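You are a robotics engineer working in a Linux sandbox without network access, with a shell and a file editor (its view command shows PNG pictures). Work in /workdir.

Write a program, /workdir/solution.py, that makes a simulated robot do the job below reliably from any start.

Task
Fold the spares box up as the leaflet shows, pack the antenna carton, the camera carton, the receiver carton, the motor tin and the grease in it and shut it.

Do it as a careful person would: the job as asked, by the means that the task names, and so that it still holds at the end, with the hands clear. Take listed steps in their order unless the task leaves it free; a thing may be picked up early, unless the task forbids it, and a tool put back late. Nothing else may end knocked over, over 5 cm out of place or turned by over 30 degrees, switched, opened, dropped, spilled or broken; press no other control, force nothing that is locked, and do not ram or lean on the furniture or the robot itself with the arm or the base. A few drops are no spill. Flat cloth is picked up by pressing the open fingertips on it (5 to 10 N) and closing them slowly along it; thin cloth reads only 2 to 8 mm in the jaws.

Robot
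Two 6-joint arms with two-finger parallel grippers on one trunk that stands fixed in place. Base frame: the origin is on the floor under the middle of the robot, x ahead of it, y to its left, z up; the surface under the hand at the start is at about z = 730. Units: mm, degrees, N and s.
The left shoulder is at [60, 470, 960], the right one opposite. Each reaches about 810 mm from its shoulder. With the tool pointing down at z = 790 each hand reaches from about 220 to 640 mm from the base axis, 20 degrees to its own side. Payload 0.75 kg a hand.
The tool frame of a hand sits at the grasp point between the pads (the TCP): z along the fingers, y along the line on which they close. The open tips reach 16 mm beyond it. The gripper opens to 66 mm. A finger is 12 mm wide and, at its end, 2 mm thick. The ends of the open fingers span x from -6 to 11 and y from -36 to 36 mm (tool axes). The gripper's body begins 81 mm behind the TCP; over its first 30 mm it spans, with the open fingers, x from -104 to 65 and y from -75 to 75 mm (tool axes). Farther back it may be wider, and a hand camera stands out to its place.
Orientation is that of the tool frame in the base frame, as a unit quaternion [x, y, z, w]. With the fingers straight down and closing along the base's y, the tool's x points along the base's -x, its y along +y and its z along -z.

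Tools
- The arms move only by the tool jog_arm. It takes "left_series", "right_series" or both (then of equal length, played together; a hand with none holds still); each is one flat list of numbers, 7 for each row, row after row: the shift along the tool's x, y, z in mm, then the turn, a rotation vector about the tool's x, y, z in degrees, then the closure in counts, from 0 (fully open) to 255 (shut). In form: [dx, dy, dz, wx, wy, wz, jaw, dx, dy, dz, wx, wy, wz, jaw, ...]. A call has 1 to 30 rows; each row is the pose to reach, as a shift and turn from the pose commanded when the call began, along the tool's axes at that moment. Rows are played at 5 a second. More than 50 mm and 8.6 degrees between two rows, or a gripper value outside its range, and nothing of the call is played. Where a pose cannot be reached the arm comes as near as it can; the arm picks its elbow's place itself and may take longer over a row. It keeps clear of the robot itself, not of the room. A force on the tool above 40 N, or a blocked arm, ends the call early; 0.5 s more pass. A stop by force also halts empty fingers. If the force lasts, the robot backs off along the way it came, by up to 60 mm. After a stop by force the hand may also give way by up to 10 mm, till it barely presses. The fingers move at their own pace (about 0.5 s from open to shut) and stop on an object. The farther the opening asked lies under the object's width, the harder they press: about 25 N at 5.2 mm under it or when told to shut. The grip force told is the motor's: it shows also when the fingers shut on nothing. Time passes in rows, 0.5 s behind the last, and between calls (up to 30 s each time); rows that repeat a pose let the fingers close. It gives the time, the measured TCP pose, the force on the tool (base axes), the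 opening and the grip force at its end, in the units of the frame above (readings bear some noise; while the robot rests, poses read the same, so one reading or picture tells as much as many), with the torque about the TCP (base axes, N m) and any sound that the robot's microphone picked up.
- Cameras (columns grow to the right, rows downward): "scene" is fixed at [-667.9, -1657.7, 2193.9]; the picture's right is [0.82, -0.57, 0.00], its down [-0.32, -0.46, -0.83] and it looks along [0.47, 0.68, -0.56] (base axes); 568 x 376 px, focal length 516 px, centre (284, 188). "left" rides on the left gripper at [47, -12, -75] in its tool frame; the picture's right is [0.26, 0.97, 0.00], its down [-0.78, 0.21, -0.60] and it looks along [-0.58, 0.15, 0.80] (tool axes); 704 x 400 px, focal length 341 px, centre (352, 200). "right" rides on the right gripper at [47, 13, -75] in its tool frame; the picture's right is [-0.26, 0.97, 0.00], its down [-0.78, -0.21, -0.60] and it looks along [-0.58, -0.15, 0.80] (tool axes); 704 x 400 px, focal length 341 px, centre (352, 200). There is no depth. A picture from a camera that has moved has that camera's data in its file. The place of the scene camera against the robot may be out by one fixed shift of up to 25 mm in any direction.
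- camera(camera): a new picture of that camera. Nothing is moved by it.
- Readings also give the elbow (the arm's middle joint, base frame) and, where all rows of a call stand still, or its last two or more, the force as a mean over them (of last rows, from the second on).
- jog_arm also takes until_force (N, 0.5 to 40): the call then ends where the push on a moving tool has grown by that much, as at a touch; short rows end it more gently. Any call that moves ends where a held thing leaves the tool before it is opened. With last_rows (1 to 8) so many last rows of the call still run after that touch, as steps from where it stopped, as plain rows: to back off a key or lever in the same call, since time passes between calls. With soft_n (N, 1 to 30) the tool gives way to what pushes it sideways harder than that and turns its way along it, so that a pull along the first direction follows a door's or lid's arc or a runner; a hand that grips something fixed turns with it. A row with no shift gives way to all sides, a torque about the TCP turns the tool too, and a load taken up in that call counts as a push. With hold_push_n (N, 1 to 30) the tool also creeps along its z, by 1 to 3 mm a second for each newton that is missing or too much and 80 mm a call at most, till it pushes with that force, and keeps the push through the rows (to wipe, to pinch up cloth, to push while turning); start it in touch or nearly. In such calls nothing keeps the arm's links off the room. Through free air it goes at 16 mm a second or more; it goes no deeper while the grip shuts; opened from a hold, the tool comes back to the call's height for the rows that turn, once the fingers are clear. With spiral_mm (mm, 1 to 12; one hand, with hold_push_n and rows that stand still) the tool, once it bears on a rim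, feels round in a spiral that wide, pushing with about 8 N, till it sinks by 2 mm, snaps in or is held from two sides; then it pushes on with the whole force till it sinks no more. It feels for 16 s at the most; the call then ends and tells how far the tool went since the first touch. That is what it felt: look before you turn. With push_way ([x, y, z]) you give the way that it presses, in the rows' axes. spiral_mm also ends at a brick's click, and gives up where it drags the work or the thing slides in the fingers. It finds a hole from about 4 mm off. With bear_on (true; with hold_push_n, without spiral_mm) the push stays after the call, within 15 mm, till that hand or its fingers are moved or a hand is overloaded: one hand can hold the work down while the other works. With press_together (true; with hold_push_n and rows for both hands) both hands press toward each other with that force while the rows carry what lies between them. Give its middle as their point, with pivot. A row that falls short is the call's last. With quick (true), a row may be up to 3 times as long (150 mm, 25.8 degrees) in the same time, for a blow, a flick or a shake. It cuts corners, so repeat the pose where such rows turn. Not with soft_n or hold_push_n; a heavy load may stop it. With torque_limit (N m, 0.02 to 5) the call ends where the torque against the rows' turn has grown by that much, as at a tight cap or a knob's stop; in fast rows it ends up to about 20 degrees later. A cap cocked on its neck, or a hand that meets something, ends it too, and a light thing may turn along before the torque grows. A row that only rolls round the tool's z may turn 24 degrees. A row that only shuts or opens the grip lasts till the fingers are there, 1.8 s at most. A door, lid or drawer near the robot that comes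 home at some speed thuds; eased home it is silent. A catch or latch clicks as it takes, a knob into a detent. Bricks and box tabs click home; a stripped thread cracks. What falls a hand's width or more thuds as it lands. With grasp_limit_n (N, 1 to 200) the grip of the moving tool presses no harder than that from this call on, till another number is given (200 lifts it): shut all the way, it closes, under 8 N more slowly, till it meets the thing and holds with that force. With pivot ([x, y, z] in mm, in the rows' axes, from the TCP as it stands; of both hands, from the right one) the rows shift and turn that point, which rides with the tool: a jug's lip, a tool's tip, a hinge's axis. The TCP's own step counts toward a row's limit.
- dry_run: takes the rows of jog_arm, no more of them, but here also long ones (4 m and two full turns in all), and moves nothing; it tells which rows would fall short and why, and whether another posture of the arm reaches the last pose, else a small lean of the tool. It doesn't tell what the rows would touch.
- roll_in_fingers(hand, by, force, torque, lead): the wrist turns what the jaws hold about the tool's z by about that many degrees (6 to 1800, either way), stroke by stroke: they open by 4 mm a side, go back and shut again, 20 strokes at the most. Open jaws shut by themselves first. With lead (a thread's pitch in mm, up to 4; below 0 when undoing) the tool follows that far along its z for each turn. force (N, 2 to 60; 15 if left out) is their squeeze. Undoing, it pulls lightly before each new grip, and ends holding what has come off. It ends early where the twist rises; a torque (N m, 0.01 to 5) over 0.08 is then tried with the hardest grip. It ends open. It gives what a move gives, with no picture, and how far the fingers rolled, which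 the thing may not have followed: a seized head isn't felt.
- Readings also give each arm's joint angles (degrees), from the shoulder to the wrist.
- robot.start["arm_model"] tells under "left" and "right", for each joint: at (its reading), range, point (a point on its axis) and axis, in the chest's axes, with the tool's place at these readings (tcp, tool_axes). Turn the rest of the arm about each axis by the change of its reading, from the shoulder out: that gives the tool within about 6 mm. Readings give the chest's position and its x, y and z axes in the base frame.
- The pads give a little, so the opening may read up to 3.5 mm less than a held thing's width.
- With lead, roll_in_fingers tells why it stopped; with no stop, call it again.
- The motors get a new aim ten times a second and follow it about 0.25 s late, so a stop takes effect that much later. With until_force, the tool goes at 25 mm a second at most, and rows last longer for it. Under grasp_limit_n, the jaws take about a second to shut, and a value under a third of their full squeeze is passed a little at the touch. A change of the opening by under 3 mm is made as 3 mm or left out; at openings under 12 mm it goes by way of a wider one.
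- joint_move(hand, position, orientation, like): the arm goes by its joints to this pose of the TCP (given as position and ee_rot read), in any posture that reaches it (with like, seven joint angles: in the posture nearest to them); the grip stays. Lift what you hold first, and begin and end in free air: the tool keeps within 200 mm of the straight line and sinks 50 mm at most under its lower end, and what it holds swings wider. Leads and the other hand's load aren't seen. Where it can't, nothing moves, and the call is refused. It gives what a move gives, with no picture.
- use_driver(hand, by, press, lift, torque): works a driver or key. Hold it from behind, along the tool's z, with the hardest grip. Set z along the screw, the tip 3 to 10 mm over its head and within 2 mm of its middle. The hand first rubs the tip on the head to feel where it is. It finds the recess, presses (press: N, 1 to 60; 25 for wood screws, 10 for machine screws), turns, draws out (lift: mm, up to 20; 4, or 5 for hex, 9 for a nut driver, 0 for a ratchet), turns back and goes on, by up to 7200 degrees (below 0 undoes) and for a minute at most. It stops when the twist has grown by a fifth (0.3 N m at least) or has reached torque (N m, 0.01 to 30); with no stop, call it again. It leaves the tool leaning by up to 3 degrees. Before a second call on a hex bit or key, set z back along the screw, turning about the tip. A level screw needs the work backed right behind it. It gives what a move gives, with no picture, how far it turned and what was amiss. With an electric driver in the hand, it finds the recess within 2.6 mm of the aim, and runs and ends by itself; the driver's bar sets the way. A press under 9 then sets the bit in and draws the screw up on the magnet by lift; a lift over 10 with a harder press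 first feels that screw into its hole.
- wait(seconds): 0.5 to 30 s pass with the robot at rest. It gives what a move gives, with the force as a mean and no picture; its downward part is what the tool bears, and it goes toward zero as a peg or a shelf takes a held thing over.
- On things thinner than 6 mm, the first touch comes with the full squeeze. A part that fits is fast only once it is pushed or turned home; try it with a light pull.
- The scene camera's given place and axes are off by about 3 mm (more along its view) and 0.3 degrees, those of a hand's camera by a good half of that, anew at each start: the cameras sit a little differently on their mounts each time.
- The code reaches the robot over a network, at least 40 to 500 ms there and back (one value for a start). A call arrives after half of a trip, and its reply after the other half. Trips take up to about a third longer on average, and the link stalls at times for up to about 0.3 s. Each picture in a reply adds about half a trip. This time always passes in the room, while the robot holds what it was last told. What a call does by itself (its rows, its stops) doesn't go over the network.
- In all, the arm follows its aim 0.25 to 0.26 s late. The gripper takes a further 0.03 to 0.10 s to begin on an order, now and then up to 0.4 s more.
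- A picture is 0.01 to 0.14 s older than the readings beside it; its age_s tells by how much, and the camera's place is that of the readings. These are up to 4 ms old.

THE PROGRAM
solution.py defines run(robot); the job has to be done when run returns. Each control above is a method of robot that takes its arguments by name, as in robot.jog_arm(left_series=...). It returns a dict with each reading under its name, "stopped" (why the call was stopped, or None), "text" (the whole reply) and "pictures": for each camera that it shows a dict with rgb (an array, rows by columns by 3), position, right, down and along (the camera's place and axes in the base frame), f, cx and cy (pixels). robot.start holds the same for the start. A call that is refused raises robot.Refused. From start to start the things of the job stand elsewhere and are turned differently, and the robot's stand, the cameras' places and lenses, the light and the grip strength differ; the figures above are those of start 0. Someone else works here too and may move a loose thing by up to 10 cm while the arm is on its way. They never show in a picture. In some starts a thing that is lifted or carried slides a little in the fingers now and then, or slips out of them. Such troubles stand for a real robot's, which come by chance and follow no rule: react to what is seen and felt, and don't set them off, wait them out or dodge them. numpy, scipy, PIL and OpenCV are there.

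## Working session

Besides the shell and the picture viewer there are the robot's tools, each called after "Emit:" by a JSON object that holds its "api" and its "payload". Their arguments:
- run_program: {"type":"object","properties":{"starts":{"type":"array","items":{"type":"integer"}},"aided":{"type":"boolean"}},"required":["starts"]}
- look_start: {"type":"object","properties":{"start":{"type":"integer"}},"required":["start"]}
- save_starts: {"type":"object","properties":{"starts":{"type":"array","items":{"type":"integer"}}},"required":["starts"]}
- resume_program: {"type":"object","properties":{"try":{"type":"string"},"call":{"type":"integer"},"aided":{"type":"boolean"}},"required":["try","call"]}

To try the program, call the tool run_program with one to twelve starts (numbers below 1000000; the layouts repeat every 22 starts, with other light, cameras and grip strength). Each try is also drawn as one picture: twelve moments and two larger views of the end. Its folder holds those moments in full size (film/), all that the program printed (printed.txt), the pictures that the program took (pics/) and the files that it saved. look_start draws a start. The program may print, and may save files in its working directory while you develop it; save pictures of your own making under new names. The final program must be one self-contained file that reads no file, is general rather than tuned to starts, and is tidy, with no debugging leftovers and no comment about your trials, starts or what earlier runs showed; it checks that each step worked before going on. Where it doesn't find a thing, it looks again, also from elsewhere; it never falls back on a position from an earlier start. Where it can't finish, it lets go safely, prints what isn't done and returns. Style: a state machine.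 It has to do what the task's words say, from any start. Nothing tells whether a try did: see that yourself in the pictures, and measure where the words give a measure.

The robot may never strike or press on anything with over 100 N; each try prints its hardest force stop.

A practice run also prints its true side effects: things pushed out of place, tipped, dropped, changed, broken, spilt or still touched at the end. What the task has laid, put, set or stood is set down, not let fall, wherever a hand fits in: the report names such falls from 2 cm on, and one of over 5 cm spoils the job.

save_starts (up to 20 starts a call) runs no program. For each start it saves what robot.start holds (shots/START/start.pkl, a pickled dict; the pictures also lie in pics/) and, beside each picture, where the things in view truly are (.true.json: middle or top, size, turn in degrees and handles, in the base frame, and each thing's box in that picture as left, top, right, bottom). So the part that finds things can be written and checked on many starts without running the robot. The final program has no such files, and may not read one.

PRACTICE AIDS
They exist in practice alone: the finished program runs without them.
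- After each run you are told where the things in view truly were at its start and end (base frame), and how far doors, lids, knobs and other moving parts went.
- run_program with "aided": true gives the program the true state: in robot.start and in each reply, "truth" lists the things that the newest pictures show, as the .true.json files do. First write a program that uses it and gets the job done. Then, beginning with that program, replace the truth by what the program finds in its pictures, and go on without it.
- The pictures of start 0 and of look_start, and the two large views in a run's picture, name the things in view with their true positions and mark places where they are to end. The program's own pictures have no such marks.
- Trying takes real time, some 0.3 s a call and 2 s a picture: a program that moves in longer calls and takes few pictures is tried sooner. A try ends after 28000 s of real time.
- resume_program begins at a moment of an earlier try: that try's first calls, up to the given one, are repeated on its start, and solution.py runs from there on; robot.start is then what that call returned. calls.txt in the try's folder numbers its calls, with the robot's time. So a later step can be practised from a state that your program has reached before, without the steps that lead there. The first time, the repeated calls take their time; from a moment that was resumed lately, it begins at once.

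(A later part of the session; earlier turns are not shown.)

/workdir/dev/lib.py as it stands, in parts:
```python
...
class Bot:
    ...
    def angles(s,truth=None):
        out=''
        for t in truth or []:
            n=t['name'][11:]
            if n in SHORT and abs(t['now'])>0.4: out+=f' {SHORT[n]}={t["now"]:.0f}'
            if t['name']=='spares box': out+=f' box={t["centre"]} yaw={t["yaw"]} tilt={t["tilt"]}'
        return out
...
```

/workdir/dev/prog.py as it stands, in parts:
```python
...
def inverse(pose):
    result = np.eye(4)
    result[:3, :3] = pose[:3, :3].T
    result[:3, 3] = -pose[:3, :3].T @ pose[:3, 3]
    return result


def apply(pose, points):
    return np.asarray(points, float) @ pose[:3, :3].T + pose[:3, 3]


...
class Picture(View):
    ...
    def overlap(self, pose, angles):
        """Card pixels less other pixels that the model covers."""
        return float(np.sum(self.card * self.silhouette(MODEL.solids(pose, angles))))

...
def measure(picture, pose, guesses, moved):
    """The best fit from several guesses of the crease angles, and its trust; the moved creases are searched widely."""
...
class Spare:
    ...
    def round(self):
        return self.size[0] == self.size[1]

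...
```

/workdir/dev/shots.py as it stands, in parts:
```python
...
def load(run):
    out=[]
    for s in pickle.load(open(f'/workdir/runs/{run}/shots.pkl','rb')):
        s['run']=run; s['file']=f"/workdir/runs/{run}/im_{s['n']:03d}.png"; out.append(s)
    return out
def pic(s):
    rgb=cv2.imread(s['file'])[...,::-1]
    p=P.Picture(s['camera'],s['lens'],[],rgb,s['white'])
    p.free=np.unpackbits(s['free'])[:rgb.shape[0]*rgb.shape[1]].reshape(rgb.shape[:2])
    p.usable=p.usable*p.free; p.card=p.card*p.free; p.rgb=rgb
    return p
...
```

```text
truly, at the end (base frame, mm): spares box middle [324.0, -31.0, 731.0], turned 2.0 degrees; spares box inside top [324.0, -29.0, 733.0], turned 2.0 degrees; race tray middle [268.0, -380.0, 742.0], turned -90.0 degrees; spares box wall top middle [326.0, -90.0, 776.0], turned to 93.9 degrees (shut 90.0, open 0.0); spares box front wall middle [326.0, -93.0, 754.0], turned to 89.4 degrees (shut 90.0, open 0.0); spares box inner wall middle [326.0, -86.0, 754.0], turned to 85.2 degrees (shut 90.0, open 0.0); spares box left front ear middle [268.0, -91.0, 754.0], turned to 89.6 degrees (shut 90.0, open 0.0); spares box lid flap middle [326.0, -81.0, 754.0], turned to 84.8 degrees (shut 90.0, open 0.0); spares box lid middle [324.0, -24.0, 774.0], turned to 94.8 degrees (shut 90.0, open 0.0); spares box back wall middle [322.0, 32.0, 754.0], turned to 87.4 degrees (shut 90.0, open 0.0); spares box left side middle [238.0, -33.0, 754.0], turned to 89.9 degrees (shut 90.0, open 0.0); spares box left lid wing middle [245.0, -28.0, 758.0], turned to 99.7 degrees (shut 90.0, open 0.0); spares box right side middle [411.0, -29.0, 754.0], turned to 89.8 degrees (shut 90.0, open 0.0); spares box right lid wing middle [403.0, -24.0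, 758.0], turned to 99.5 degrees (shut 90.0, open 0.0); spares box left back ear middle [262.0, 26.0, 754.0], turned to 89.4 degrees (shut 90.0, open 0.0)
truly, parts that move: spares box left side turns from 90 (shut) to 0 (open) degrees: 0 at the start, 0 to 161.4 on the way, 89.9 at the end; spares box left back ear turns from 90 (shut) to 0 (open) degrees: 0 at the start, -78.8 to 172 on the way, 89.4 at the end; spares box right back ear turns from 90 (shut) to 0 (open) degrees: 0 at the start, -77.5 to 172 on the way, 89.9 at the end; spares box left front ear turns from 90 (shut) to 0 (open) degrees: -0 at the start, -78.9 to 149.5 on the way, 89.6 at the end; spares box right lid wing turns from 90 (shut) to 0 (open) degrees: 0 at the start, 0 to 172 on the way, 99.5 at the end; spares box right side turns from 90 (shut) to 0 (open) degrees: 0 at the start, -0.1 to 160.7 on the way, 89.8 at the end; spares box back wall turns from 90 (shut) to 0 (open) degrees: -0 at the start, -0.2 to 90.7 on the way, 87.4 at the end; spares box front wall turns from 90 (shut) to 0 (open) degrees: -0 at the start, -0 to 90.6 on the way, 89.4 at the end
#560 Trouble while trying to pack the spares: stopped in row 6 (right hand): the held thing left the tool; the commanded pose is now the measured one
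#632 The box is folded, packed and shut.
DONE t=1383 CAL1 CLE6 SID3 EAR7 HEM5 FLA4 WIN4 PAC8 SHU3

start 119: the program ran to its end; ended at 1369 s after 620 calls; force stops 0; side effects: none; picture: runs/072_start119/film.png
truly, at the start (base frame, mm): spares box middle [341.0, 108.0, 731.0], turned -65.0 degrees; antenna carton middle [532.0, -78.0, 740.0], turned 34.0 degrees; spares box inside top [342.0, 109.0, 733.0], turned -65.0 degrees; camera carton middle [348.0, 329.0, 740.0], turned -67.0 degrees; receiver carton middle [426.0, 341.0, 739.0], turned -27.0 degrees; motor tin middle [389.0, -97.0, 741.0], turned -158.0 degrees; grease middle [440.0, -240.0, 740.0], turned -39.0 degrees; spares box left lid wing middle [450.0, 268.0, 731.0], turned to 0.0 degrees (shut 90.0, open 0.0); spares box right front ear middle [308.0, -27.0, 731.0], turned to -0.0 degrees (shut 90.0, open 0.0); spares box left back ear middle [371.0, 242.0, 731.0], turned to 0.0 degrees (shut 90.0, open 0.0); spares box right side middle [387.0, 9.0, 731.0], turned to 0.0 degrees (shut 90.0, open 0.0); spares box lid middle [489.0, 177.0, 731.0], turned to -0.0 degrees (shut 90.0, open 0.0); spares box lid flap middle [556.0, 209.0, 731.0], turned to 0.0 degrees (shut 90.0, open 0.0); spares box back wall middle [417.0, 144.0, 731.0], turned to -0.0 degrees (shut 90.0, open 0.0); spares box right back ear middle [462.0, 45.0, 731.0], turned to 0.0 degrees (shut 90.0, open 0.0); spares box front wall middle [264.0, 73.0, 731.0], turned to -0.0 degrees (shut 90.0, open 0.0)
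truly, at the end (base frame, mm): spares box middle [329.0, -35.0, 731.0], turned 0.0 degrees; spares box inside top [329.0, -33.0, 733.0], turned 0.0 degrees; race tray middle [318.0, -330.0, 742.0], turned -90.0 degrees; spares box wall top middle [329.0, -94.0, 776.0], turned to 92.2 degrees (shut 90.0, open 0.0); spares box front wall middle [329.0, -97.0, 754.0], turned to 89.4 degrees (shut 90.0, open 0.0); spares box inner wall middle [329.0, -90.0, 754.0], turned to 86.9 degrees (shut 90.0, open 0.0); spares box lid flap middle [329.0, -85.0, 756.0], turned to 85.8 degrees (shut 90.0, open 0.0); spares box left front ear middle [271.0, -94.0, 754.0], turned to 89.6 degrees (shut 90.0, open 0.0); spares box lid middle [329.0, -28.0, 775.0], turned to 93.8 degrees (shut 90.0, open 0.0); spares box back wall middle [329.0, 28.0, 754.0], turned to 87.3 degrees (shut 90.0, open 0.0); spares box right lid wing middle [409.0, -30.0, 759.0], turned to 97.9 degrees (shut 90.0, open 0.0); spares box right side middle [416.0, -35.0, 754.0], turned to 89.8 degrees (shut 90.0, open 0.0); spares box left lid wing middle [249.0, -31.0, 759.0], turned to 98.7 degrees (shut 90.0, open 0.0); spares box left side middle [242.0, -36.0, 754.0], turned to 89.9 degrees (shut 90.0, open 0.0); spares box left back ear middle [268.0, 23.0, 754.0], turned to 89.4 degrees (shut 90.0, open 0.0); box leaflet middle [739.0, 155.0, 863.0], turned -83.0 degrees
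truly, parts that move: spares box left lid wing turns from 90 (shut) to 0 (open) degrees: 0 at the start, 0 to 172 on the way, 98.7 at the end; spares box right front ear turns from 90 (shut) to 0 (open) degrees: -0 at the start, -78.9 to 152.1 on the way, 89.6 at the end; spares box left back ear turns from 90 (shut) to 0 (open) degrees: 0 at the start, -78.9 to 172 on the way, 89.4 at the end; spares box right side turns from 90 (shut) to 0 (open) degrees: 0 at the start, 0 to 161.7 on the way, 89.8 at the end; spares box lid turns from 90 (shut) to 0 (open) degrees: -0 at the start, -0.2 to 93.8 on the way, 93.8 at the end; spares box lid flap turns from 90 (shut) to 0 (open) degrees: 0 at the start, 0 to 131.7 on the way, 85.8 at the end; spares box back wall turns from 90 (shut) to 0 (open) degrees: -0 at the start, -0.1 to 90.9 on the way, 87.3 at the end; spares box right back ear turns from 90 (shut) to 0 (open) degrees: 0 at the start, -78.9 to 172 on the way, 91.6 at the end
#553 Trouble while trying to shut the lid: stopped in row 5 (right hand): the held thing left the tool; the commanded pose is now the measured one
#619 The box is folded, packed and shut.
DONE t=1369 CAL1 CLE4 SID3 EAR7 HEM5 FLA2 WIN4 PAC6 SHU5

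start 120: the program ran to its end; ended at 1205 s after 586 calls; force stops 0; side effects: none; picture: runs/072_start120/film.png
truly, at the start (base frame, mm): spares box middle [303.0, 109.0, 731.0], turned -120.0 degrees; antenna carton middle [401.0, -105.0, 740.0], turned 174.0 degrees; spares box inside top [305.0, 108.0, 733.0], turned -120.0 degrees; camera carton middle [306.0, 357.0, 740.0], turned -132.0 degrees; receiver carton middle [488.0, 314.0, 739.0], turned -126.0 degrees; motor tin middle [377.0, -277.0, 741.0], turned -135.0 degrees; grease middle [373.0, -159.0, 740.0], turned 82.0 degrees; spares box right lid wing middle [397.0, -60.0, 731.0], turned to 0.0 degrees (shut 90.0, open 0.0); spares box right back ear middle [321.0, -27.0, 731.0], turned to 0.0 degrees (shut 90.0, open 0.0); spares box right side middle [248.0, 15.0, 731.0], turned to 0.0 degrees (shut 90.0, open 0.0); spares box lid middle [444.0, 27.0, 731.0], turned to -0.0 degrees (shut 90.0, open 0.0); spares box back wall middle [376.0, 67.0, 731.0], turned to -0.0 degrees (shut 90.0, open 0.0); spares box lid flap middle [509.0, -11.0, 731.0], turned to 0.0 degrees (shut 90.0, open 0.0); spares box left side middle [358.0, 203.0, 731.0], turned to 0.0 degrees (shut 90.0, open 0.0); spares box left front ear middle [283.0, 247.0, 731.0], turned to -0.0 degrees (shut 90.0, open 0.0); spares box left back ear middle [430.0, 161.0, 731.0], turned to 0.0 degrees (shut 90.0, open 0.0)
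truly, at the end (base frame, mm): spares box middle [327.0, -36.0, 731.0], turned 0.0 degrees; spares box inside top [327.0, -34.0, 733.0], turned 0.0 degrees; race tray middle [268.0, -380.0, 742.0], turned -90.0 degrees; spares box wall top middle [327.0, -94.0, 777.0], turned to 81.0 degrees (shut 90.0, open 0.0); spares box front wall middle [327.0, -98.0, 754.0], turned to 89.4 degrees (shut 90.0, open 0.0); spares box inner wall middle [327.0, -90.0, 755.0], turned to 98.0 degrees (shut 90.0, open 0.0); spares box lid flap middle [327.0, -86.0, 754.0], turned to 85.0 degrees (shut 90.0, open 0.0); spares box left front ear middle [269.0, -94.0, 754.0], turned to 89.6 degrees (shut 90.0, open 0.0); spares box lid middle [327.0, -29.0, 774.0], turned to 94.6 degrees (shut 90.0, open 0.0); spares box right side middle [414.0, -36.0, 754.0], turned to 89.6 degrees (shut 90.0, open 0.0); spares box right lid wing middle [407.0, -31.0, 758.0], turned to 98.7 degrees (shut 90.0, open 0.0); spares box back wall middle [327.0, 27.0, 754.0], turned to 87.4 degrees (shut 90.0, open 0.0); spares box left lid wing middle [248.0, -31.0, 758.0], turned to 99.1 degrees (shut 90.0, open 0.0); spares box left side middle [241.0, -36.0, 754.0], turned to 89.6 degrees (shut 90.0, open 0.0); spares box left back ear middle [266.0, 23.0, 754.0], turned to 89.4 degrees (shut 90.0, open 0.0)
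truly, parts that move: spares box right lid wing turns from 90 (shut) to 0 (open) degrees: 0 at the start, -0.3 to 172 on the way, 98.7 at the end; spares box right back ear turns from 90 (shut) to 0 (open) degrees: 0 at the start, -78.9 to 172 on the way, 89.4 at the end; spares box right side turns from 90 (shut) to 0 (open) degrees: 0 at the start, 0 to 161.6 on the way, 89.6 at the end; spares box lid turns from 90 (shut) to 0 (open) degrees: -0 at the start, -0.1 to 95 on the way, 94.6 at the end; spares box back wall turns from 90 (shut) to 0 (open) degrees: -0 at the start, -0.5 to 90.6 on the way, 87.4 at the end; spares box lid flap turns from 90 (shut) to 0 (open) degrees: 0 at the start, 0 to 130.1 on the way, 85 at the end; spares box left side turns from 90 (shut) to 0 (open) degrees: 0 at the start, -0.1 to 161.6 on the way, 89.6 at the end; spares box left front ear turns from 90 (shut) to 0 (open) degrees: -0 at the start, -78.9 to 151.9 on the way, 89.6 at the end
#585 The box is folded, packed and shut.
DONE t=1205 CAL1 CLE3 SID3 EAR7 HEM4 FLA4 WIN4 PAC6 SHU3

start 121: the program ran to its end; ended at 1282 s after 614 calls; force stops 0; side effects: none; picture: runs/072_start121/film.png
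truly, at the start (base frame, mm): spares box middle [328.0, 70.0, 731.0], turned -118.0 degrees; antenna carton middle [584.0, -138.0, 740.0], turned -13.0 degrees; spares box inside top [330.0, 69.0, 733.0], turned -118.0 degrees; camera carton middle [509.0, 265.0, 740.0], turned -26.0 degrees; receiver carton middle [387.0, 317.0, 739.0], turned -142.0 degrees; motor tin middle [308.0, -131.0, 741.0], turned 73.0 degrees; grease middle [401.0, -167.0, 740.0], turned 56.0 degrees; spares box right side middle [277.0, -26.0, 731.0], turned to 0.0 degrees (shut 90.0, open 0.0); spares box right back ear middle [351.0, -65.0, 731.0], turned to 0.0 degrees (shut 90.0, open 0.0); spares box left front ear middle [303.0, 207.0, 731.0], turned to -0.0 degrees (shut 90.0, open 0.0); spares box left side middle [379.0, 166.0, 731.0], turned to 0.0 degrees (shut 90.0, open 0.0); spares box right front ear middle [200.0, 15.0, 731.0], turned to -0.0 degrees (shut 90.0, open 0.0); spares box right lid wing middle [428.0, -95.0, 731.0], turned to 0.0 degrees (shut 90.0, open 0.0); spares box back wall middle [402.0, 30.0, 731.0], turned to -0.0 degrees (shut 90.0, open 0.0); spares box left back ear middle [453.0, 127.0, 731.0], turned to 0.0 degrees (shut 90.0, open 0.0); spares box front wall middle [254.0, 110.0, 731.0], turned to -0.0 degrees (shut 90.0, open 0.0)
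truly, at the end (base frame, mm): spares box middle [328.0, -33.0, 731.0], turned 0.0 degrees; spares box inside top [328.0, -31.0, 733.0], turned 0.0 degrees; race tray middle [318.0, -380.0, 742.0], turned -90.0 degrees; spares box wall top middle [328.0, -92.0, 777.0], turned to 85.8 degrees (shut 90.0, open 0.0); spares box front wall middle [328.0, -95.0, 754.0], turned to 89.4 degrees (shut 90.0, open 0.0); spares box inner wall middle [328.0, -88.0, 755.0], turned to 93.3 degrees (shut 90.0, open 0.0); spares box left front ear middle [270.0, -92.0, 754.0], turned to 89.6 degrees (shut 90.0, open 0.0); spares box lid flap middle [328.0, -83.0, 756.0], turned to 85.8 degrees (shut 90.0, open 0.0); spares box lid middle [328.0, -26.0, 775.0], turned to 93.8 degrees (shut 90.0, open 0.0); spares box back wall middle [327.0, 30.0, 754.0], turned to 87.3 degrees (shut 90.0, open 0.0); spares box left lid wing middle [248.0, -29.0, 759.0], turned to 99.0 degrees (shut 90.0, open 0.0); spares box left side middle [241.0, -34.0, 754.0], turned to 89.9 degrees (shut 90.0, open 0.0); spares box left back ear middle [266.0, 25.0, 754.0], turned to 89.7 degrees (shut 90.0, open 0.0); spares box right lid wing middle [407.0, -28.0, 759.0], turned to 99.1 degrees (shut 90.0, open 0.0); spares box right side middle [414.0, -33.0, 754.0], turned to 89.9 degrees (shut 90.0, open 0.0); box leaflet middle [731.0, 148.0, 863.0], turned -82.0 degrees
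truly, parts that move: spares box right side turns from 90 (shut) to 0 (open) degrees: 0 at the start, 0 to 161.8 on the way, 89.9 at the end; spares box right back ear turns from 90 (shut) to 0 (open) degrees: 0 at the start, -78.9 to 172 on the way, 90 at the end; spares box left front ear turns from 90 (shut) to 0 (open) degrees: -0 at the start, -78.9 to 149.9 on the way, 89.6 at the end; spares box left side turns from 90 (shut) to 0 (open) degrees: 0 at the start, -0.1 to 161.7 on the way, 89.9 at the end; spares box right front ear turns from 90 (shut) to 0 (open) degrees: -0 at the start, -78.9 to 151.9 on the way, 89.6 at the end; spares box right lid wing turns from 90 (shut) to 0 (open) degrees: 0 at the start, 0 to 172 on the way, 99.1 at the end; spares box back wall turns from 90 (shut) to 0 (open) degrees: -0 at the start, -0.2 to 90.7 on the way, 87.3 at the end; spares box left back ear turns from 90 (shut) to 0 (open) degrees: 0 at the start, -78.9 to 172 on the way, 89.7 at the end
#613 The box is folded, packed and shut.
DONE t=1282 CAL1 CLE5 SID3 EAR7 HEM5 FLA4 WIN3 PAC6 SHU3

start 122: the program ran to its end; ended at 1239 s after 594 calls; force stops 0; side effects: none; picture: runs/072_start122/film.png
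truly, at the start (base frame, mm): spares box middle [315.0, 42.0, 731.0], turned -67.0 degrees; antenna carton middle [488.0, -126.0, 740.0], turned 122.0 degrees; spares box inside top [317.0, 42.0, 733.0], turned -67.0 degrees; camera carton middle [452.0, 325.0, 740.0], turned 91.0 degrees; receiver carton middle [401.0, 259.0, 739.0], turned 17.0 degrees; motor tin middle [383.0, -235.0, 741.0], turned 108.0 degrees; grease middle [564.0, -152.0, 740.0], turned 144.0 degrees; spares box left back ear middle [349.0, 175.0, 731.0], turned to 0.0 degrees (shut 90.0, open 0.0); spares box left lid wing middle [428.0, 198.0, 731.0], turned to 0.0 degrees (shut 90.0, open 0.0); spares box back wall middle [393.0, 75.0, 731.0], turned to -0.0 degrees (shut 90.0, open 0.0); spares box lid middle [465.0, 107.0, 731.0], turned to -0.0 degrees (shut 90.0, open 0.0); spares box left side middle [272.0, 142.0, 731.0], turned to 0.0 degrees (shut 90.0, open 0.0); spares box lid flap middle [533.0, 136.0, 731.0], turned to 0.0 degrees (shut 90.0, open 0.0); spares box right lid wing middle [507.0, 17.0, 731.0], turned to 0.0 degrees (shut 90.0, open 0.0); spares box right back ear middle [435.0, -25.0, 731.0], turned to 0.0 degrees (shut 90.0, open 0.0); spares box left front ear middle [192.0, 107.0, 731.0], turned to -0.0 degrees (shut 90.0, open 0.0)
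truly, at the end (base frame, mm): spares box middle [327.0, -42.0, 731.0], turned 0.0 degrees; spares box inside top [327.0, -40.0, 733.0], turned 0.0 degrees; race tray middle [268.0, -380.0, 742.0], turned -90.0 degrees; spares box wall top middle [327.0, -100.0, 776.0], turned to 93.8 degrees (shut 90.0, open 0.0); spares box front wall middle [327.0, -104.0, 754.0], turned to 89.4 degrees (shut 90.0, open 0.0); spares box inner wall middle [327.0, -96.0, 754.0], turned to 85.3 degrees (shut 90.0, open 0.0); spares box left front ear middle [269.0, -100.0, 754.0], turned to 89.6 degrees (shut 90.0, open 0.0); spares box lid flap middle [327.0, -92.0, 752.0], turned to 84.0 degrees (shut 90.0, open 0.0); spares box lid middle [328.0, -35.0, 774.0], turned to 95.5 degrees (shut 90.0, open 0.0); spares box back wall middle [328.0, 21.0, 754.0], turned to 87.4 degrees (shut 90.0, open 0.0); spares box left side middle [241.0, -41.0, 754.0], turned to 89.8 degrees (shut 90.0, open 0.0); spares box left lid wing middle [248.0, -36.0, 757.0], turned to 99.0 degrees (shut 90.0, open 0.0); spares box right side middle [414.0, -42.0, 754.0], turned to 89.8 degrees (shut 90.0, open 0.0); spares box right lid wing middle [407.0, -37.0, 757.0], turned to 98.3 degrees (shut 90.0, open 0.0); spares box left back ear middle [267.0, 17.0, 754.0], turned to 89.4 degrees (shut 90.0, open 0.0)
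truly, parts that move: spares box left back ear turns from 90 (shut) to 0 (open) degrees: 0 at the start, -78.9 to 172 on the way, 89.4 at the end; spares box left lid wing turns from 90 (shut) to 0 (open) degrees: 0 at the start, 0 to 172 on the way, 99 at the end; spares box back wall turns from 90 (shut) to 0 (open) degrees: -0 at the start, -0.2 to 90.9 on the way, 87.4 at the end; spares box lid turns from 90 (shut) to 0 (open) degrees: -0 at the start, -0.2 to 95.5 on the way, 95.5 at the end; spares box left side turns from 90 (shut) to 0 (open) degrees: 0 at the start, -0.1 to 161.6 on the way, 89.8 at the end; spares box lid flap turns from 90 (shut) to 0 (open) degrees: 0 at the start, 0 to 128.9 on the way, 84 at the end; spares box right lid wing turns from 90 (shut) to 0 (open) degrees: 0 at the start, 0 to 172 on the way, 98.3 at the end; spares box right back ear turns from 90 (shut) to 0 (open) degrees: 0 at the start, -78.8 to 172 on the way, 90.6 at the end
#593 The box is folded, packed and shut.
DONE t=1239 CAL1 CLE5 SID3 EAR7 HEM4 FLA4 WIN5 PAC6 SHU3

start 125: the program ran to its end; ended at 1271 s after 637 calls; force stops 0; side effects: none; picture: runs/072_start125/film.png
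truly, at the start (base frame, mm): spares box middle [301.0, 21.0, 731.0], turned -60.0 degrees; antenna carton middle [526.0, -73.0, 740.0], turned 100.0 degrees; spares box inside top [302.0, 22.0, 733.0], turned -60.0 degrees; camera carton middle [290.0, 277.0, 740.0], turned -93.0 degrees; receiver carton middle [543.0, 234.0, 739.0], turned -56.0 degrees; motor tin middle [240.0, -202.0, 741.0], turned -90.0 degrees; grease middle [399.0, -176.0, 740.0], turned -140.0 degrees; spares box left back ear middle [320.0, 157.0, 731.0], turned to 0.0 degrees (shut 90.0, open 0.0); spares box left side middle [247.0, 116.0, 731.0], turned to 0.0 degrees (shut 90.0, open 0.0); spares box left lid wing middle [396.0, 189.0, 731.0], turned to 0.0 degrees (shut 90.0, open 0.0); spares box back wall middle [374.0, 63.0, 731.0], turned to -0.0 degrees (shut 90.0, open 0.0); spares box right front ear middle [279.0, -117.0, 731.0], turned to -0.0 degrees (shut 90.0, open 0.0); spares box right side middle [355.0, -74.0, 731.0], turned to 0.0 degrees (shut 90.0, open 0.0); spares box lid middle [443.0, 102.0, 731.0], turned to -0.0 degrees (shut 90.0, open 0.0); spares box left front ear middle [172.0, 73.0, 731.0], turned to -0.0 degrees (shut 90.0, open 0.0); spares box right back ear middle [427.0, -32.0, 731.0], turned to 0.0 degrees (shut 90.0, open 0.0)
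truly, at the end (base frame, mm): spares box middle [326.0, -28.0, 731.0], turned 1.0 degrees; spares box inside top [326.0, -26.0, 733.0], turned 1.0 degrees; race tray middle [268.0, -380.0, 742.0], turned -90.0 degrees; spares box wall top middle [327.0, -86.0, 777.0], turned to 81.7 degrees (shut 90.0, open 0.0); spares box front wall middle [327.0, -90.0, 754.0], turned to 89.4 degrees (shut 90.0, open 0.0); spares box inner wall middle [327.0, -83.0, 755.0], turned to 97.3 degrees (shut 90.0, open 0.0); spares box lid flap middle [327.0, -78.0, 755.0], turned to 85.3 degrees (shut 90.0, open 0.0); spares box left front ear middle [269.0, -87.0, 754.0], turned to 89.6 degrees (shut 90.0, open 0.0); spares box back wall middle [325.0, 35.0, 754.0], turned to 87.4 degrees (shut 90.0, open 0.0); spares box lid middle [326.0, -21.0, 775.0], turned to 94.3 degrees (shut 90.0, open 0.0); spares box left back ear middle [264.0, 30.0, 754.0], turned to 89.5 degrees (shut 90.0, open 0.0); spares box right side middle [412.0, -27.0, 754.0], turned to 89.8 degrees (shut 90.0, open 0.0); spares box right lid wing middle [405.0, -22.0, 758.0], turned to 99.2 degrees (shut 90.0, open 0.0); spares box left lid wing middle [246.0, -24.0, 758.0], turned to 98.8 degrees (shut 90.0, open 0.0); spares box left side middle [239.0, -29.0, 754.0], turned to 89.8 degrees (shut 90.0, open 0.0); box leaflet middle [723.0, 106.0, 863.0], turned -87.0 degrees
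truly, parts that move: spares box left back ear turns from 90 (shut) to 0 (open) degrees: 0 at the start, -78.9 to 172 on the way, 89.5 at the end; spares box left side turns from 90 (shut) to 0 (open) degrees: 0 at the start, 0 to 161.6 on the way, 89.8 at the end; spares box left lid wing turns from 90 (shut) to 0 (open) degrees: 0 at the start, 0 to 172 on the way, 98.8 at the end; spares box back wall turns from 90 (shut) to 0 (open) degrees: -0 at the start, -0.3 to 90.7 on the way, 87.4 at the end; spares box right front ear turns from 90 (shut) to 0 (open) degrees: -0 at the start, -78.9 to 149.3 on the way, 89.6 at the end; spares box right side turns from 90 (shut) to 0 (open) degrees: 0 at the start, 0 to 161.7 on the way, 89.8 at the end; spares box lid turns from 90 (shut) to 0 (open) degrees: -0 at the start, -0.3 to 94.7 on the way, 94.3 at the end; spares box left front ear turns from 90 (shut) to 0 (open) degrees: -0 at the start, -78.9 to 147.8 on the way, 89.6 at the end
#636 The box is folded, packed and shut.
DONE t=1271 CAL1 CLE5 SID4 EAR7 HEM5 FLA4 WIN5 PAC6 SHU3

start 126: the program ran to its end; ended at 1590 s after 747 calls; force stops 1, the hardest at 40 N; side effects: none; picture: runs/072_start126/film.png
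truly, at the start (base frame, mm): spares box middle [317.0, 111.0, 731.0], turned -63.0 degrees; antenna carton middle [315.0, -122.0, 740.0], turned 173.0 degrees; spares box inside top [319.0, 112.0, 733.0], turned -63.0 degrees; camera carton middle [395.0, 364.0, 740.0], turned -138.0 degrees; receiver carton middle [579.0, 342.0, 739.0], turned -69.0 degrees; motor tin middle [468.0, -199.0, 741.0], turned 141.0 degrees; grease middle [419.0, -50.0, 740.0], turned -117.0 degrees; spares box right front ear middle [290.0, -26.0, 731.0], turned to -0.0 degrees (shut 90.0, open 0.0); spares box right side middle [367.0, 13.0, 731.0], turned to 0.0 degrees (shut 90.0, open 0.0); spares box left lid wing middle [421.0, 274.0, 731.0], turned to 0.0 degrees (shut 90.0, open 0.0); spares box right back ear middle [441.0, 52.0, 731.0], turned to 0.0 degrees (shut 90.0, open 0.0); spares box front wall middle [242.0, 73.0, 731.0], turned to -0.0 degrees (shut 90.0, open 0.0); spares box wall top middle [219.0, 61.0, 731.0], turned to -0.0 degrees (shut 90.0, open 0.0); spares box left back ear middle [343.0, 246.0, 731.0], turned to 0.0 degrees (shut 90.0, open 0.0); spares box inner wall middle [197.0, 49.0, 731.0], turned to -0.0 degrees (shut 90.0, open 0.0); spares box lid flap middle [529.0, 219.0, 731.0], turned to 0.0 degrees (shut 90.0, open 0.0)
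truly, at the end (base frame, mm): spares box middle [332.0, -38.0, 731.0], turned -1.0 degrees; spares box inside top [332.0, -37.0, 733.0], turned -1.0 degrees; race tray middle [318.0, -330.0, 742.0], turned -90.0 degrees; spares box wall top middle [331.0, -97.0, 776.0], turned to 92.9 degrees (shut 90.0, open 0.0); spares box front wall middle [331.0, -100.0, 754.0], turned to 89.4 degrees (shut 90.0, open 0.0); spares box inner wall middle [331.0, -93.0, 754.0], turned to 86.2 degrees (shut 90.0, open 0.0); spares box lid flap middle [331.0, -89.0, 754.0], turned to 84.6 degrees (shut 90.0, open 0.0); spares box left front ear middle [273.0, -96.0, 754.0], turned to 89.6 degrees (shut 90.0, open 0.0); spares box lid middle [332.0, -31.0, 774.0], turned to 95.0 degrees (shut 90.0, open 0.0); spares box back wall middle [332.0, 24.0, 754.0], turned to 87.4 degrees (shut 90.0, open 0.0); spares box right side middle [418.0, -39.0, 754.0], turned to 89.8 degrees (shut 90.0, open 0.0); spares box right lid wing middle [411.0, -34.0, 758.0], turned to 98.9 degrees (shut 90.0, open 0.0); spares box left side middle [245.0, -37.0, 754.0], turned to 89.8 degrees (shut 90.0, open 0.0); spares box left lid wing middle [252.0, -32.0, 758.0], turned to 98.9 degrees (shut 90.0, open 0.0); spares box left back ear middle [271.0, 21.0, 754.0], turned to 89.4 degrees (shut 90.0, open 0.0)
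truly, parts that move: spares box right front ear turns from 90 (shut) to 0 (open) degrees: -0 at the start, -78.9 to 150.4 on the way, 89.6 at the end; spares box right side turns from 90 (shut) to 0 (open) degrees: 0 at the start, 0 to 161.5 on the way, 89.8 at the end; spares box left lid wing turns from 90 (shut) to 0 (open) degrees: 0 at the start, 0 to 172 on the way, 98.9 at the end; spares box right back ear turns from 90 (shut) to 0 (open) degrees: 0 at the start, -78.9 to 172 on the way, 91.7 at the end; spares box front wall turns from 90 (shut) to 0 (open) degrees: -0 at the start, -0 to 90.6 on the way, 89.4 at the end; spares box wall top turns from 90 (shut) to 0 (open) degrees: -0 at the start, -0.1 to 97.3 on the way, 92.9 at the end; spares box left back ear turns from 90 (shut) to 0 (open) degrees: 0 at the start, -78.9 to 172 on the way, 89.4 at the end; spares box inner wall turns from 90 (shut) to 0 (open) degrees: -0 at the start, -1.4 to 107.4 on the way, 86.2 at the end
#535 Trouble while trying to crease the lid's wings: stopped in row 22 (left hand): the force on the tool passed its limit at 40 N (the readings are from a
#746 The box is folded, packed and shut.
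DONE t=1590 CAL1 CLE4 SID3 EAR7 HEM5 FLA4 WIN13 PAC8 SHU3
```

```bash
cd /workdir; cp -r src src_072; sed -n '/== WINGS 0/,/== PACK 0/p' runs/072_start126/trace.txt | grep -E "^==|fit|push_on|STOP|PRINT" | cut -c1-175 | awk '/push_on/{n++; if(n%3==0) next} {print}' | head -90
```

```text
== WINGS 0 at call 376
  #387 fit trust=0.996 0.0s err=[-0.3 -0.4 0.3] LFE:83/90 RFE:83/90 LBE:98/92 RBE:98/92 FW:87/89 WT:90/94 IW:89/85
  #395 fit trust=0.995 0.0s err=[-0.5 1.4 0.3] LFE:83/90 RFE:83/90 LBE:98/92 RBE:98/92 WT:91/94 IW:89/85
#401 870s wing/pry/push_on |L e=[1.0 -2.6 1.9] F=[-4 12 22] g=0.0 |R e=[0.2 -0.5 0.2] F=[-3 -18 5] g=31.6 box=[477 -5 732]@180
#402 876s wing/pry/push_on |L e=[1.0 -4.2 1.6] F=[-2 8 19] g=0.0 |R e=[-0.1 3.5 3.6] F=[3 -6 6] g=30.8 LW=52
== WINGS 1 at call 414
  #416 fit trust=0.996 0.2s err=[0.0 -0.9 0.4] LFE:83/90 RFE:83/90 LBE:98/91 RBE:98/92 FW:86/89 WT:91/94 IW:89/85 LW:97/100
  #426 fit trust=0.997 0.0s err=[0.2 -1.2 -0.1] LFE:83/90 RFE:83/90 LBE:98/91 RBE:98/92 WT:91/94 IW:89/85 LW:97/100
#434 932s wing/pry/push_on |L e=[-2.1 -1.9 1.6] F=[-5 18 2] g=32.0 |R e=[0.9 1.6 1.3] F=[-3 -13 22] g=0.0
#435 938s wing/pry/push_on |L e=[-9.6 -14.9 5.9] F=[3 -5 -6] g=30.0 |R e=[0.9 3.1 1.3] F=[-1 -9 21] g=0.0 box=[478 -3 732]@180
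== WINGS 2 at call 436
  #438 fit trust=0.991 0.2s err=[-2.4 0.2 -0.1] LFE:83/90 RFE:83/90 LBE:98/91 RBE:98/92 FW:85/89 IW:89/85 FLAP:69/66 LW:97/100 RW:60/0
== WINGS 3 at call 449
  #451 fit trust=0.990 0.2s err=[-0.4 -0.2 -0.2] LFE:83/90 RFE:83/90 LBE:98/91 RBE:98/92 FW:84/89 IW:89/85 FLAP:70/66 LW:97/100 RW:59/1
== WINGS 4 at call 463
  #465 fit trust=0.990 0.2s err=[0.1 -0.5 -0.2] LFE:83/90 RFE:83/90 LBE:98/91 RBE:98/92 FW:83/89 IW:89/85 FLAP:70/66 LW:97/100 RW:59/1
== WINGS 5 at call 475
  #477 fit trust=0.991 0.2s err=[-0.0 0.7 -0.2] LFE:83/90 RFE:83/90 LBE:98/91 RBE:98/92 FW:83/89 IW:89/85 FLAP:70/66 LW:97/100 RW:58/1
== WINGS 6 at call 489
  #491 fit trust=0.992 0.2s err=[0.2 -0.5 -0.3] LFE:83/90 RFE:83/90 LBE:98/91 RBE:98/92 FW:83/89 IW:89/85 FLAP:70/66 LW:97/100 RW:59/1
== WINGS 7 at call 503
  #505 fit trust=0.993 0.2s err=[-0.1 -0.2 -0.3] LFE:83/90 RFE:83/90 LBE:98/91 RBE:98/91 FW:82/89 IW:89/85 FLAP:71/66 LW:97/100 RW:59/1
== WINGS 8 at call 517
  #519 fit trust=0.992 0.2s err=[0.3 -0.0 -0.4] LFE:83/90 RFE:83/90 LBE:98/91 RBE:98/91 FW:83/89 IW:89/85 FLAP:70/66 LW:97/99 RW:59/0
== WINGS 9 at call 530
  #532 fit trust=0.991 0.2s err=[-1.0 0.9 -0.4] LFE:83/90 RFE:83/90 LBE:98/91 RBE:98/91 FW:82/89 IW:89/85 FLAP:70/66 LW:97/99 RW:59/1
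#535 1128s wing/sweep |L e=[19.7 35.4 1.0] F=[2 -1 -2] g=46.8 STOPPED stopped in row 22 (left hand): the force on the tool passed its limit at 40 N (t box=[488 -27 732]@176 RW
PRINT Trouble while trying to crease the lid's wings: stopped in row 22 (left hand): the force on the tool passed its limit at 40 N (the readings are from after the stop); the
== WINGS 10 at call 541
  #543 fit trust=0.998 0.2s err=[2.8 -0.9 -0.0] LFE:83/90 RFE:83/90 LBE:98/91 RBE:98/91 FW:82/89 IW:89/85 LW:97/99 RW:6/4
  #553 fit trust=0.996 0.1s err=[0.0 0.5 -0.5] LFE:83/90 RFE:83/90 LBE:98/91 RBE:98/91 FW:82/89 IW:89/86 LW:97/99
  #559 fit trust=0.997 0.0s err=[-0.1 0.1 0.5] LFE:83/90 RFE:83/90 LBE:98/91 RBE:98/91 FW:82/89 IW:89/86 LW:97/99
#564 1194s wing/pry/push_on |L e=[2.4 -1.8 0.4] F=[-1 16 6] g=32.0 |R e=[0.8 4.3 1.3] F=[0 -12 21] g=0.0
#565 1200s wing/pry/push_on |L e=[-5.5 -10.7 -1.1] F=[6 -4 -6] g=30.4 |R e=[0.8 5.1 1.2] F=[-1 -9 22] g=0.0 box=[479 0 732]@180 RW=63
== WINGS 11 at call 566
  #568 fit trust=0.994 0.2s err=[-0.2 0.3 -0.4] LFE:83/90 RFE:83/90 LBE:98/91 RBE:98/91 FW:86/89 IW:89/86 LW:97/99 RW:53/31
#575 1215s wing/pry/push_on |L e=[-9.5 -13.7 1.9] F=[-1 6 0] g=30.4 |R e=[0.8 5.2 1.2] F=[-2 -9 20] g=0.0 RW=38
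#576 1217s wing/pry/push_on |L e=[-2.9 -3.1 -0.9] F=[4 -7 -4] g=30.4 |R e=[0.8 5.5 1.1] F=[1 -0 21] g=0.0 RW=20
== WINGS 12 at call 587
  #589 fit trust=0.998 0.2s err=[0.1 -1.0 -0.4] LFE:83/90 RFE:83/90 LBE:98/91 RBE:98/91 FW:87/89 IW:89/86 LW:97/99 RW:98/100
== PACK 0 at call 589
```

```bash
cd /workdir; for s in 111 114 115 116 117 118 119 120 121 122 125 126; do echo "$s: $(grep -E "WT=|HEARD" runs/072_start$s/trace.txt | awk '{w=""; for(i=1;i<=NF;i++) if($i ~ /^WT=/ || $i ~ /click/) w=w $i; n=split($3,a,"/"); printf "%s:%s ", substr(a[n],1,6), w}' | cut -c1-330)"; done
```

```text
111: push_o:WT=16 push_o:WT=4 push_o:WT=19 push_o:WT=18 push_o:WT=6 sweep:WT=13 sweep:WT=8 crease:WT=3 crease:WT=80 crease:WT=41 roll_h:WT=97 insist:WT=90 insist:WT=73 insist:WT=70 insist:WT=72 insist:WT=77 insist:WT=78 insist:click,clickWT=79 lock_h:WT=95 
114: push_o:WT=15 push_o:WT=2 push_o:WT=19 push_o:WT=4 push_o:WT=24 push_o:WT=22 push_o:WT=8 sweep:WT=16 sweep:WT=10 crease:WT=3 crease:WT=93 crease:WT=47 roll_h:WT=78 insist:WT=97 insist:WT=90 insist:WT=74 insist:WT=70 insist:WT=72 insist:WT=76 insist:WT=76 insist:WT=78 insist:WT=76 insist:click,clickWT=79 lock_h:WT=94 
115: push_o:WT=18 push_o:WT=3 push_o:WT=20 push_o:WT=18 push_o:WT=7 sweep:WT=13 sweep:WT=8 crease:WT=-0 crease:WT=91 crease:WT=46 roll_h:WT=86 insist:WT=97 insist:WT=87 insist:WT=72 insist:WT=70 insist:WT=72 insist:WT=76 insist:WT=77 insist:WT=78 lock_h:click,clickWT=94 
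116: push_o:WT=16 push_o:WT=2 push_o:WT=18 push_o:WT=15 push_o:WT=5 sweep:WT=12 sweep:WT=6 crease:WT=1 crease:WT=89 crease:WT=44 roll_h:WT=82 insist:WT=96 insist:WT=92 insist:WT=72 insist:WT=69 insist:WT=71 insist:WT=75 insist:WT=77 insist:WT=78 lock_h:click,clickWT=95 
117: push_o:WT=14 push_o:WT=1 push_o:WT=17 push_o:WT=2 push_o:WT=17 push_o:WT=5 sweep:WT=12 sweep:WT=12 sweep:WT=7 crease:WT=2 crease:WT=90 crease:WT=46 roll_h:WT=97 insist:WT=89 insist:WT=73 insist:WT=70 insist:WT=72 insist:WT=75 insist:click,clickWT=80 lock_h:WT=95 
118: push_o:WT=16 push_o:WT=0 push_o:WT=16 push_o:WT=15 push_o:WT=4 sweep:WT=10 sweep:WT=5 crease:WT=4 crease:WT=92 crease:WT=47 roll_h:WT=95 insist:WT=97 insist:WT=91 insist:WT=74 insist:WT=71 insist:WT=72 insist:WT=74 insist:WT=78 insist:click,clickWT=80 lock_h:WT=95 
119: push_o:WT=14 push_o:WT=2 push_o:WT=19 push_o:WT=22 push_o:WT=8 sweep:WT=15 sweep:WT=9 crease:WT=0 crease:WT=76 crease:WT=37 roll_h:WT=98 insist:WT=89 insist:WT=72 insist:WT=69 insist:WT=72 insist:WT=76 insist:WT=79 insist:click,clickWT=80 lock_h:WT=93 back_t:WT=92 
120: push_o:WT=14 push_o:WT=10 push_o:WT=0 sweep:WT=6 sweep:WT=1 crease:WT=-2 crease:WT=91 crease:WT=46 roll_h:WT=90 insist:WT=98 insist:WT=96 insist:WT=79 insist:WT=69 insist:WT=71 insist:WT=73 insist:WT=74 insist:WT=76 insist:WT=77 insist:WT=79 insist:click,click press:WT=80 
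121: push_o:WT=19 push_o:WT=5 push_o:WT=24 push_o:WT=9 sweep:WT=19 sweep:WT=18 sweep:WT=11 crease:WT=1 crease:WT=77 crease:WT=38 roll_h:WT=97 insist:WT=96 insist:WT=75 insist:WT=70 insist:WT=72 insist:WT=75 insist:WT=76 insist:WT=77 insist:WT=78 insist:WT=77 insist:WT=76 insist:WT=79 insist:click,click lock_h:WT=86 
122: push_o:WT=14 push_o:WT=12 push_o:WT=1 sweep:WT=7 sweep:WT=2 crease:WT=-1 crease:WT=84 crease:WT=42 roll_h:WT=97 insist:WT=92 insist:WT=75 insist:WT=77 insist:WT=78 insist:click,clickWT=80 lock_h:WT=95 crease:WT=94 
125: push_o:WT=15 push_o:WT=2 push_o:WT=17 push_o:WT=5 sweep:WT=12 sweep:WT=7 crease:WT=2 crease:WT=78 crease:WT=38 roll_h:WT=97 insist:WT=82 insist:WT=69 insist:WT=71 insist:WT=74 insist:WT=76 insist:WT=77 insist:WT=78 insist:click,clickWT=79 go:WT=81 
126: push_o:WT=17 push_o:WT=3 push_o:WT=19 push_o:WT=16 push_o:WT=6 sweep:WT=12 sweep:WT=7 crease:WT=4 crease:WT=91 crease:WT=46 roll_h:WT=91 insist:WT=97 insist:WT=86 insist:WT=71 insist:WT=73 insist:WT=75 insist:WT=78 insist:WT=80 insist:click,click lock_h:WT=94 back_t:WT=93 
```

```bash
cd /workdir; cat dev/shots.py | head -40; cat dev/regress.py
```

```text
import sys,pickle,glob,numpy as np,cv2
sys.path.insert(0,'/workdir/dev')
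import prog as P
def load(run):
    out=[]
    for s in pickle.load(open(f'/workdir/runs/{run}/shots.pkl','rb')):
        s['run']=run; s['file']=f"/workdir/runs/{run}/im_{s['n']:03d}.png"; out.append(s)
    return out
def pic(s):
    rgb=cv2.imread(s['file'])[...,::-1]
    p=P.Picture(s['camera'],s['lens'],[],rgb,s['white'])
    p.free=np.unpackbits(s['free'])[:rgb.shape[0]*rgb.shape[1]].reshape(rgb.shape[:2])
    p.usable=p.usable*p.free; p.card=p.card*p.free; p.rgb=rgb
    return p
def montage(ims,cols=2,fn='/workdir/dev/v.png',scale=1):
    h=max(i.shape[0] for i in ims); w=max(i.shape[1] for i in ims)
    M=np.zeros((h*((len(ims)+cols-1)//cols),w*cols,3),np.uint8)
    for k,i in enumerate(ims): M[k//cols*h:k//cols*h+i.shape[0],k%cols*w:k%cols*w+i.shape[1]]=i
    cv2.imwrite(fn,cv2.resize(M,None,fx=scale,fy=scale,interpolation=cv2.INTER_AREA)[...,::-1])
import sys,glob,numpy as np
sys.path.insert(0,'/workdir/dev')
import shots as S, prog as P
for run in sys.argv[1:]:
    o=''
    for sh in S.load(run):
        if 'inspect' in sh['where'] and sh['guesses'] and sh['n']>250:
            m=P.measure(S.pic(sh),sh['pose'],sh['guesses'],sh['moved']); o+=f" {m.trust*100:.0f}"
    print(run,o)
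```

View /workdir/runs/072_start126/im_438.png

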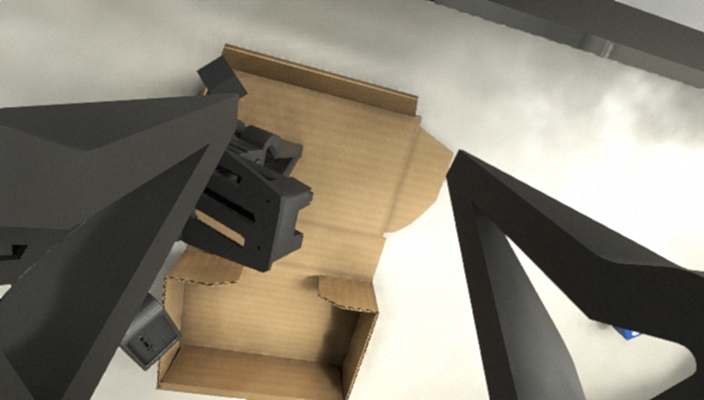

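```bash
cd /workdir; cat > /tmp/w.py <<'E'
import sys,glob,numpy as np
sys.path.insert(0,'/workdir/dev')
import shots as S, prog as P
from prog import *
for run in ['072_start126']:
    for sh in S.load(run):
        if sh['n'] in (438,451,543,568):
            p=S.pic(sh); print(sh['n'],apply(inverse(sh['pose']),sh['camera'][:3,3]).round(),[round(g['right wing']) for g in sh['guesses']])
            for g in sh['guesses']:
                m=measure(p,sh['pose'],[g],sh['moved']); print('   ',round(m.angles['right wing']),round(m.trust,4),p.overlap(m.pose,m.angles))
E
python /tmp/w.py
```

```text
438 [244.  -1. 279.] [92, 25, 0]
    60 0.9909 42159.0625
    1 0.9968 42432.171875
    0 0.9969 42421.99609375
451 [244.  -1. 275.] [92, 25, 60]
    59 0.9903 42836.5703125
    1 0.9972 43122.546875
    49 0.9937 42976.19140625
543 [246.  -0. 274.] [92, 25, 59]
    59 0.9896 58867.99609375
    6 0.9979 59352.7109375
    40 0.9957 59174.8359375
568 [243.  -0. 274.] [92, 25, 4]
    53 0.9939 43376.8671875
    26 0.996 43463.015625
    20 0.9967 43465.3515625
```

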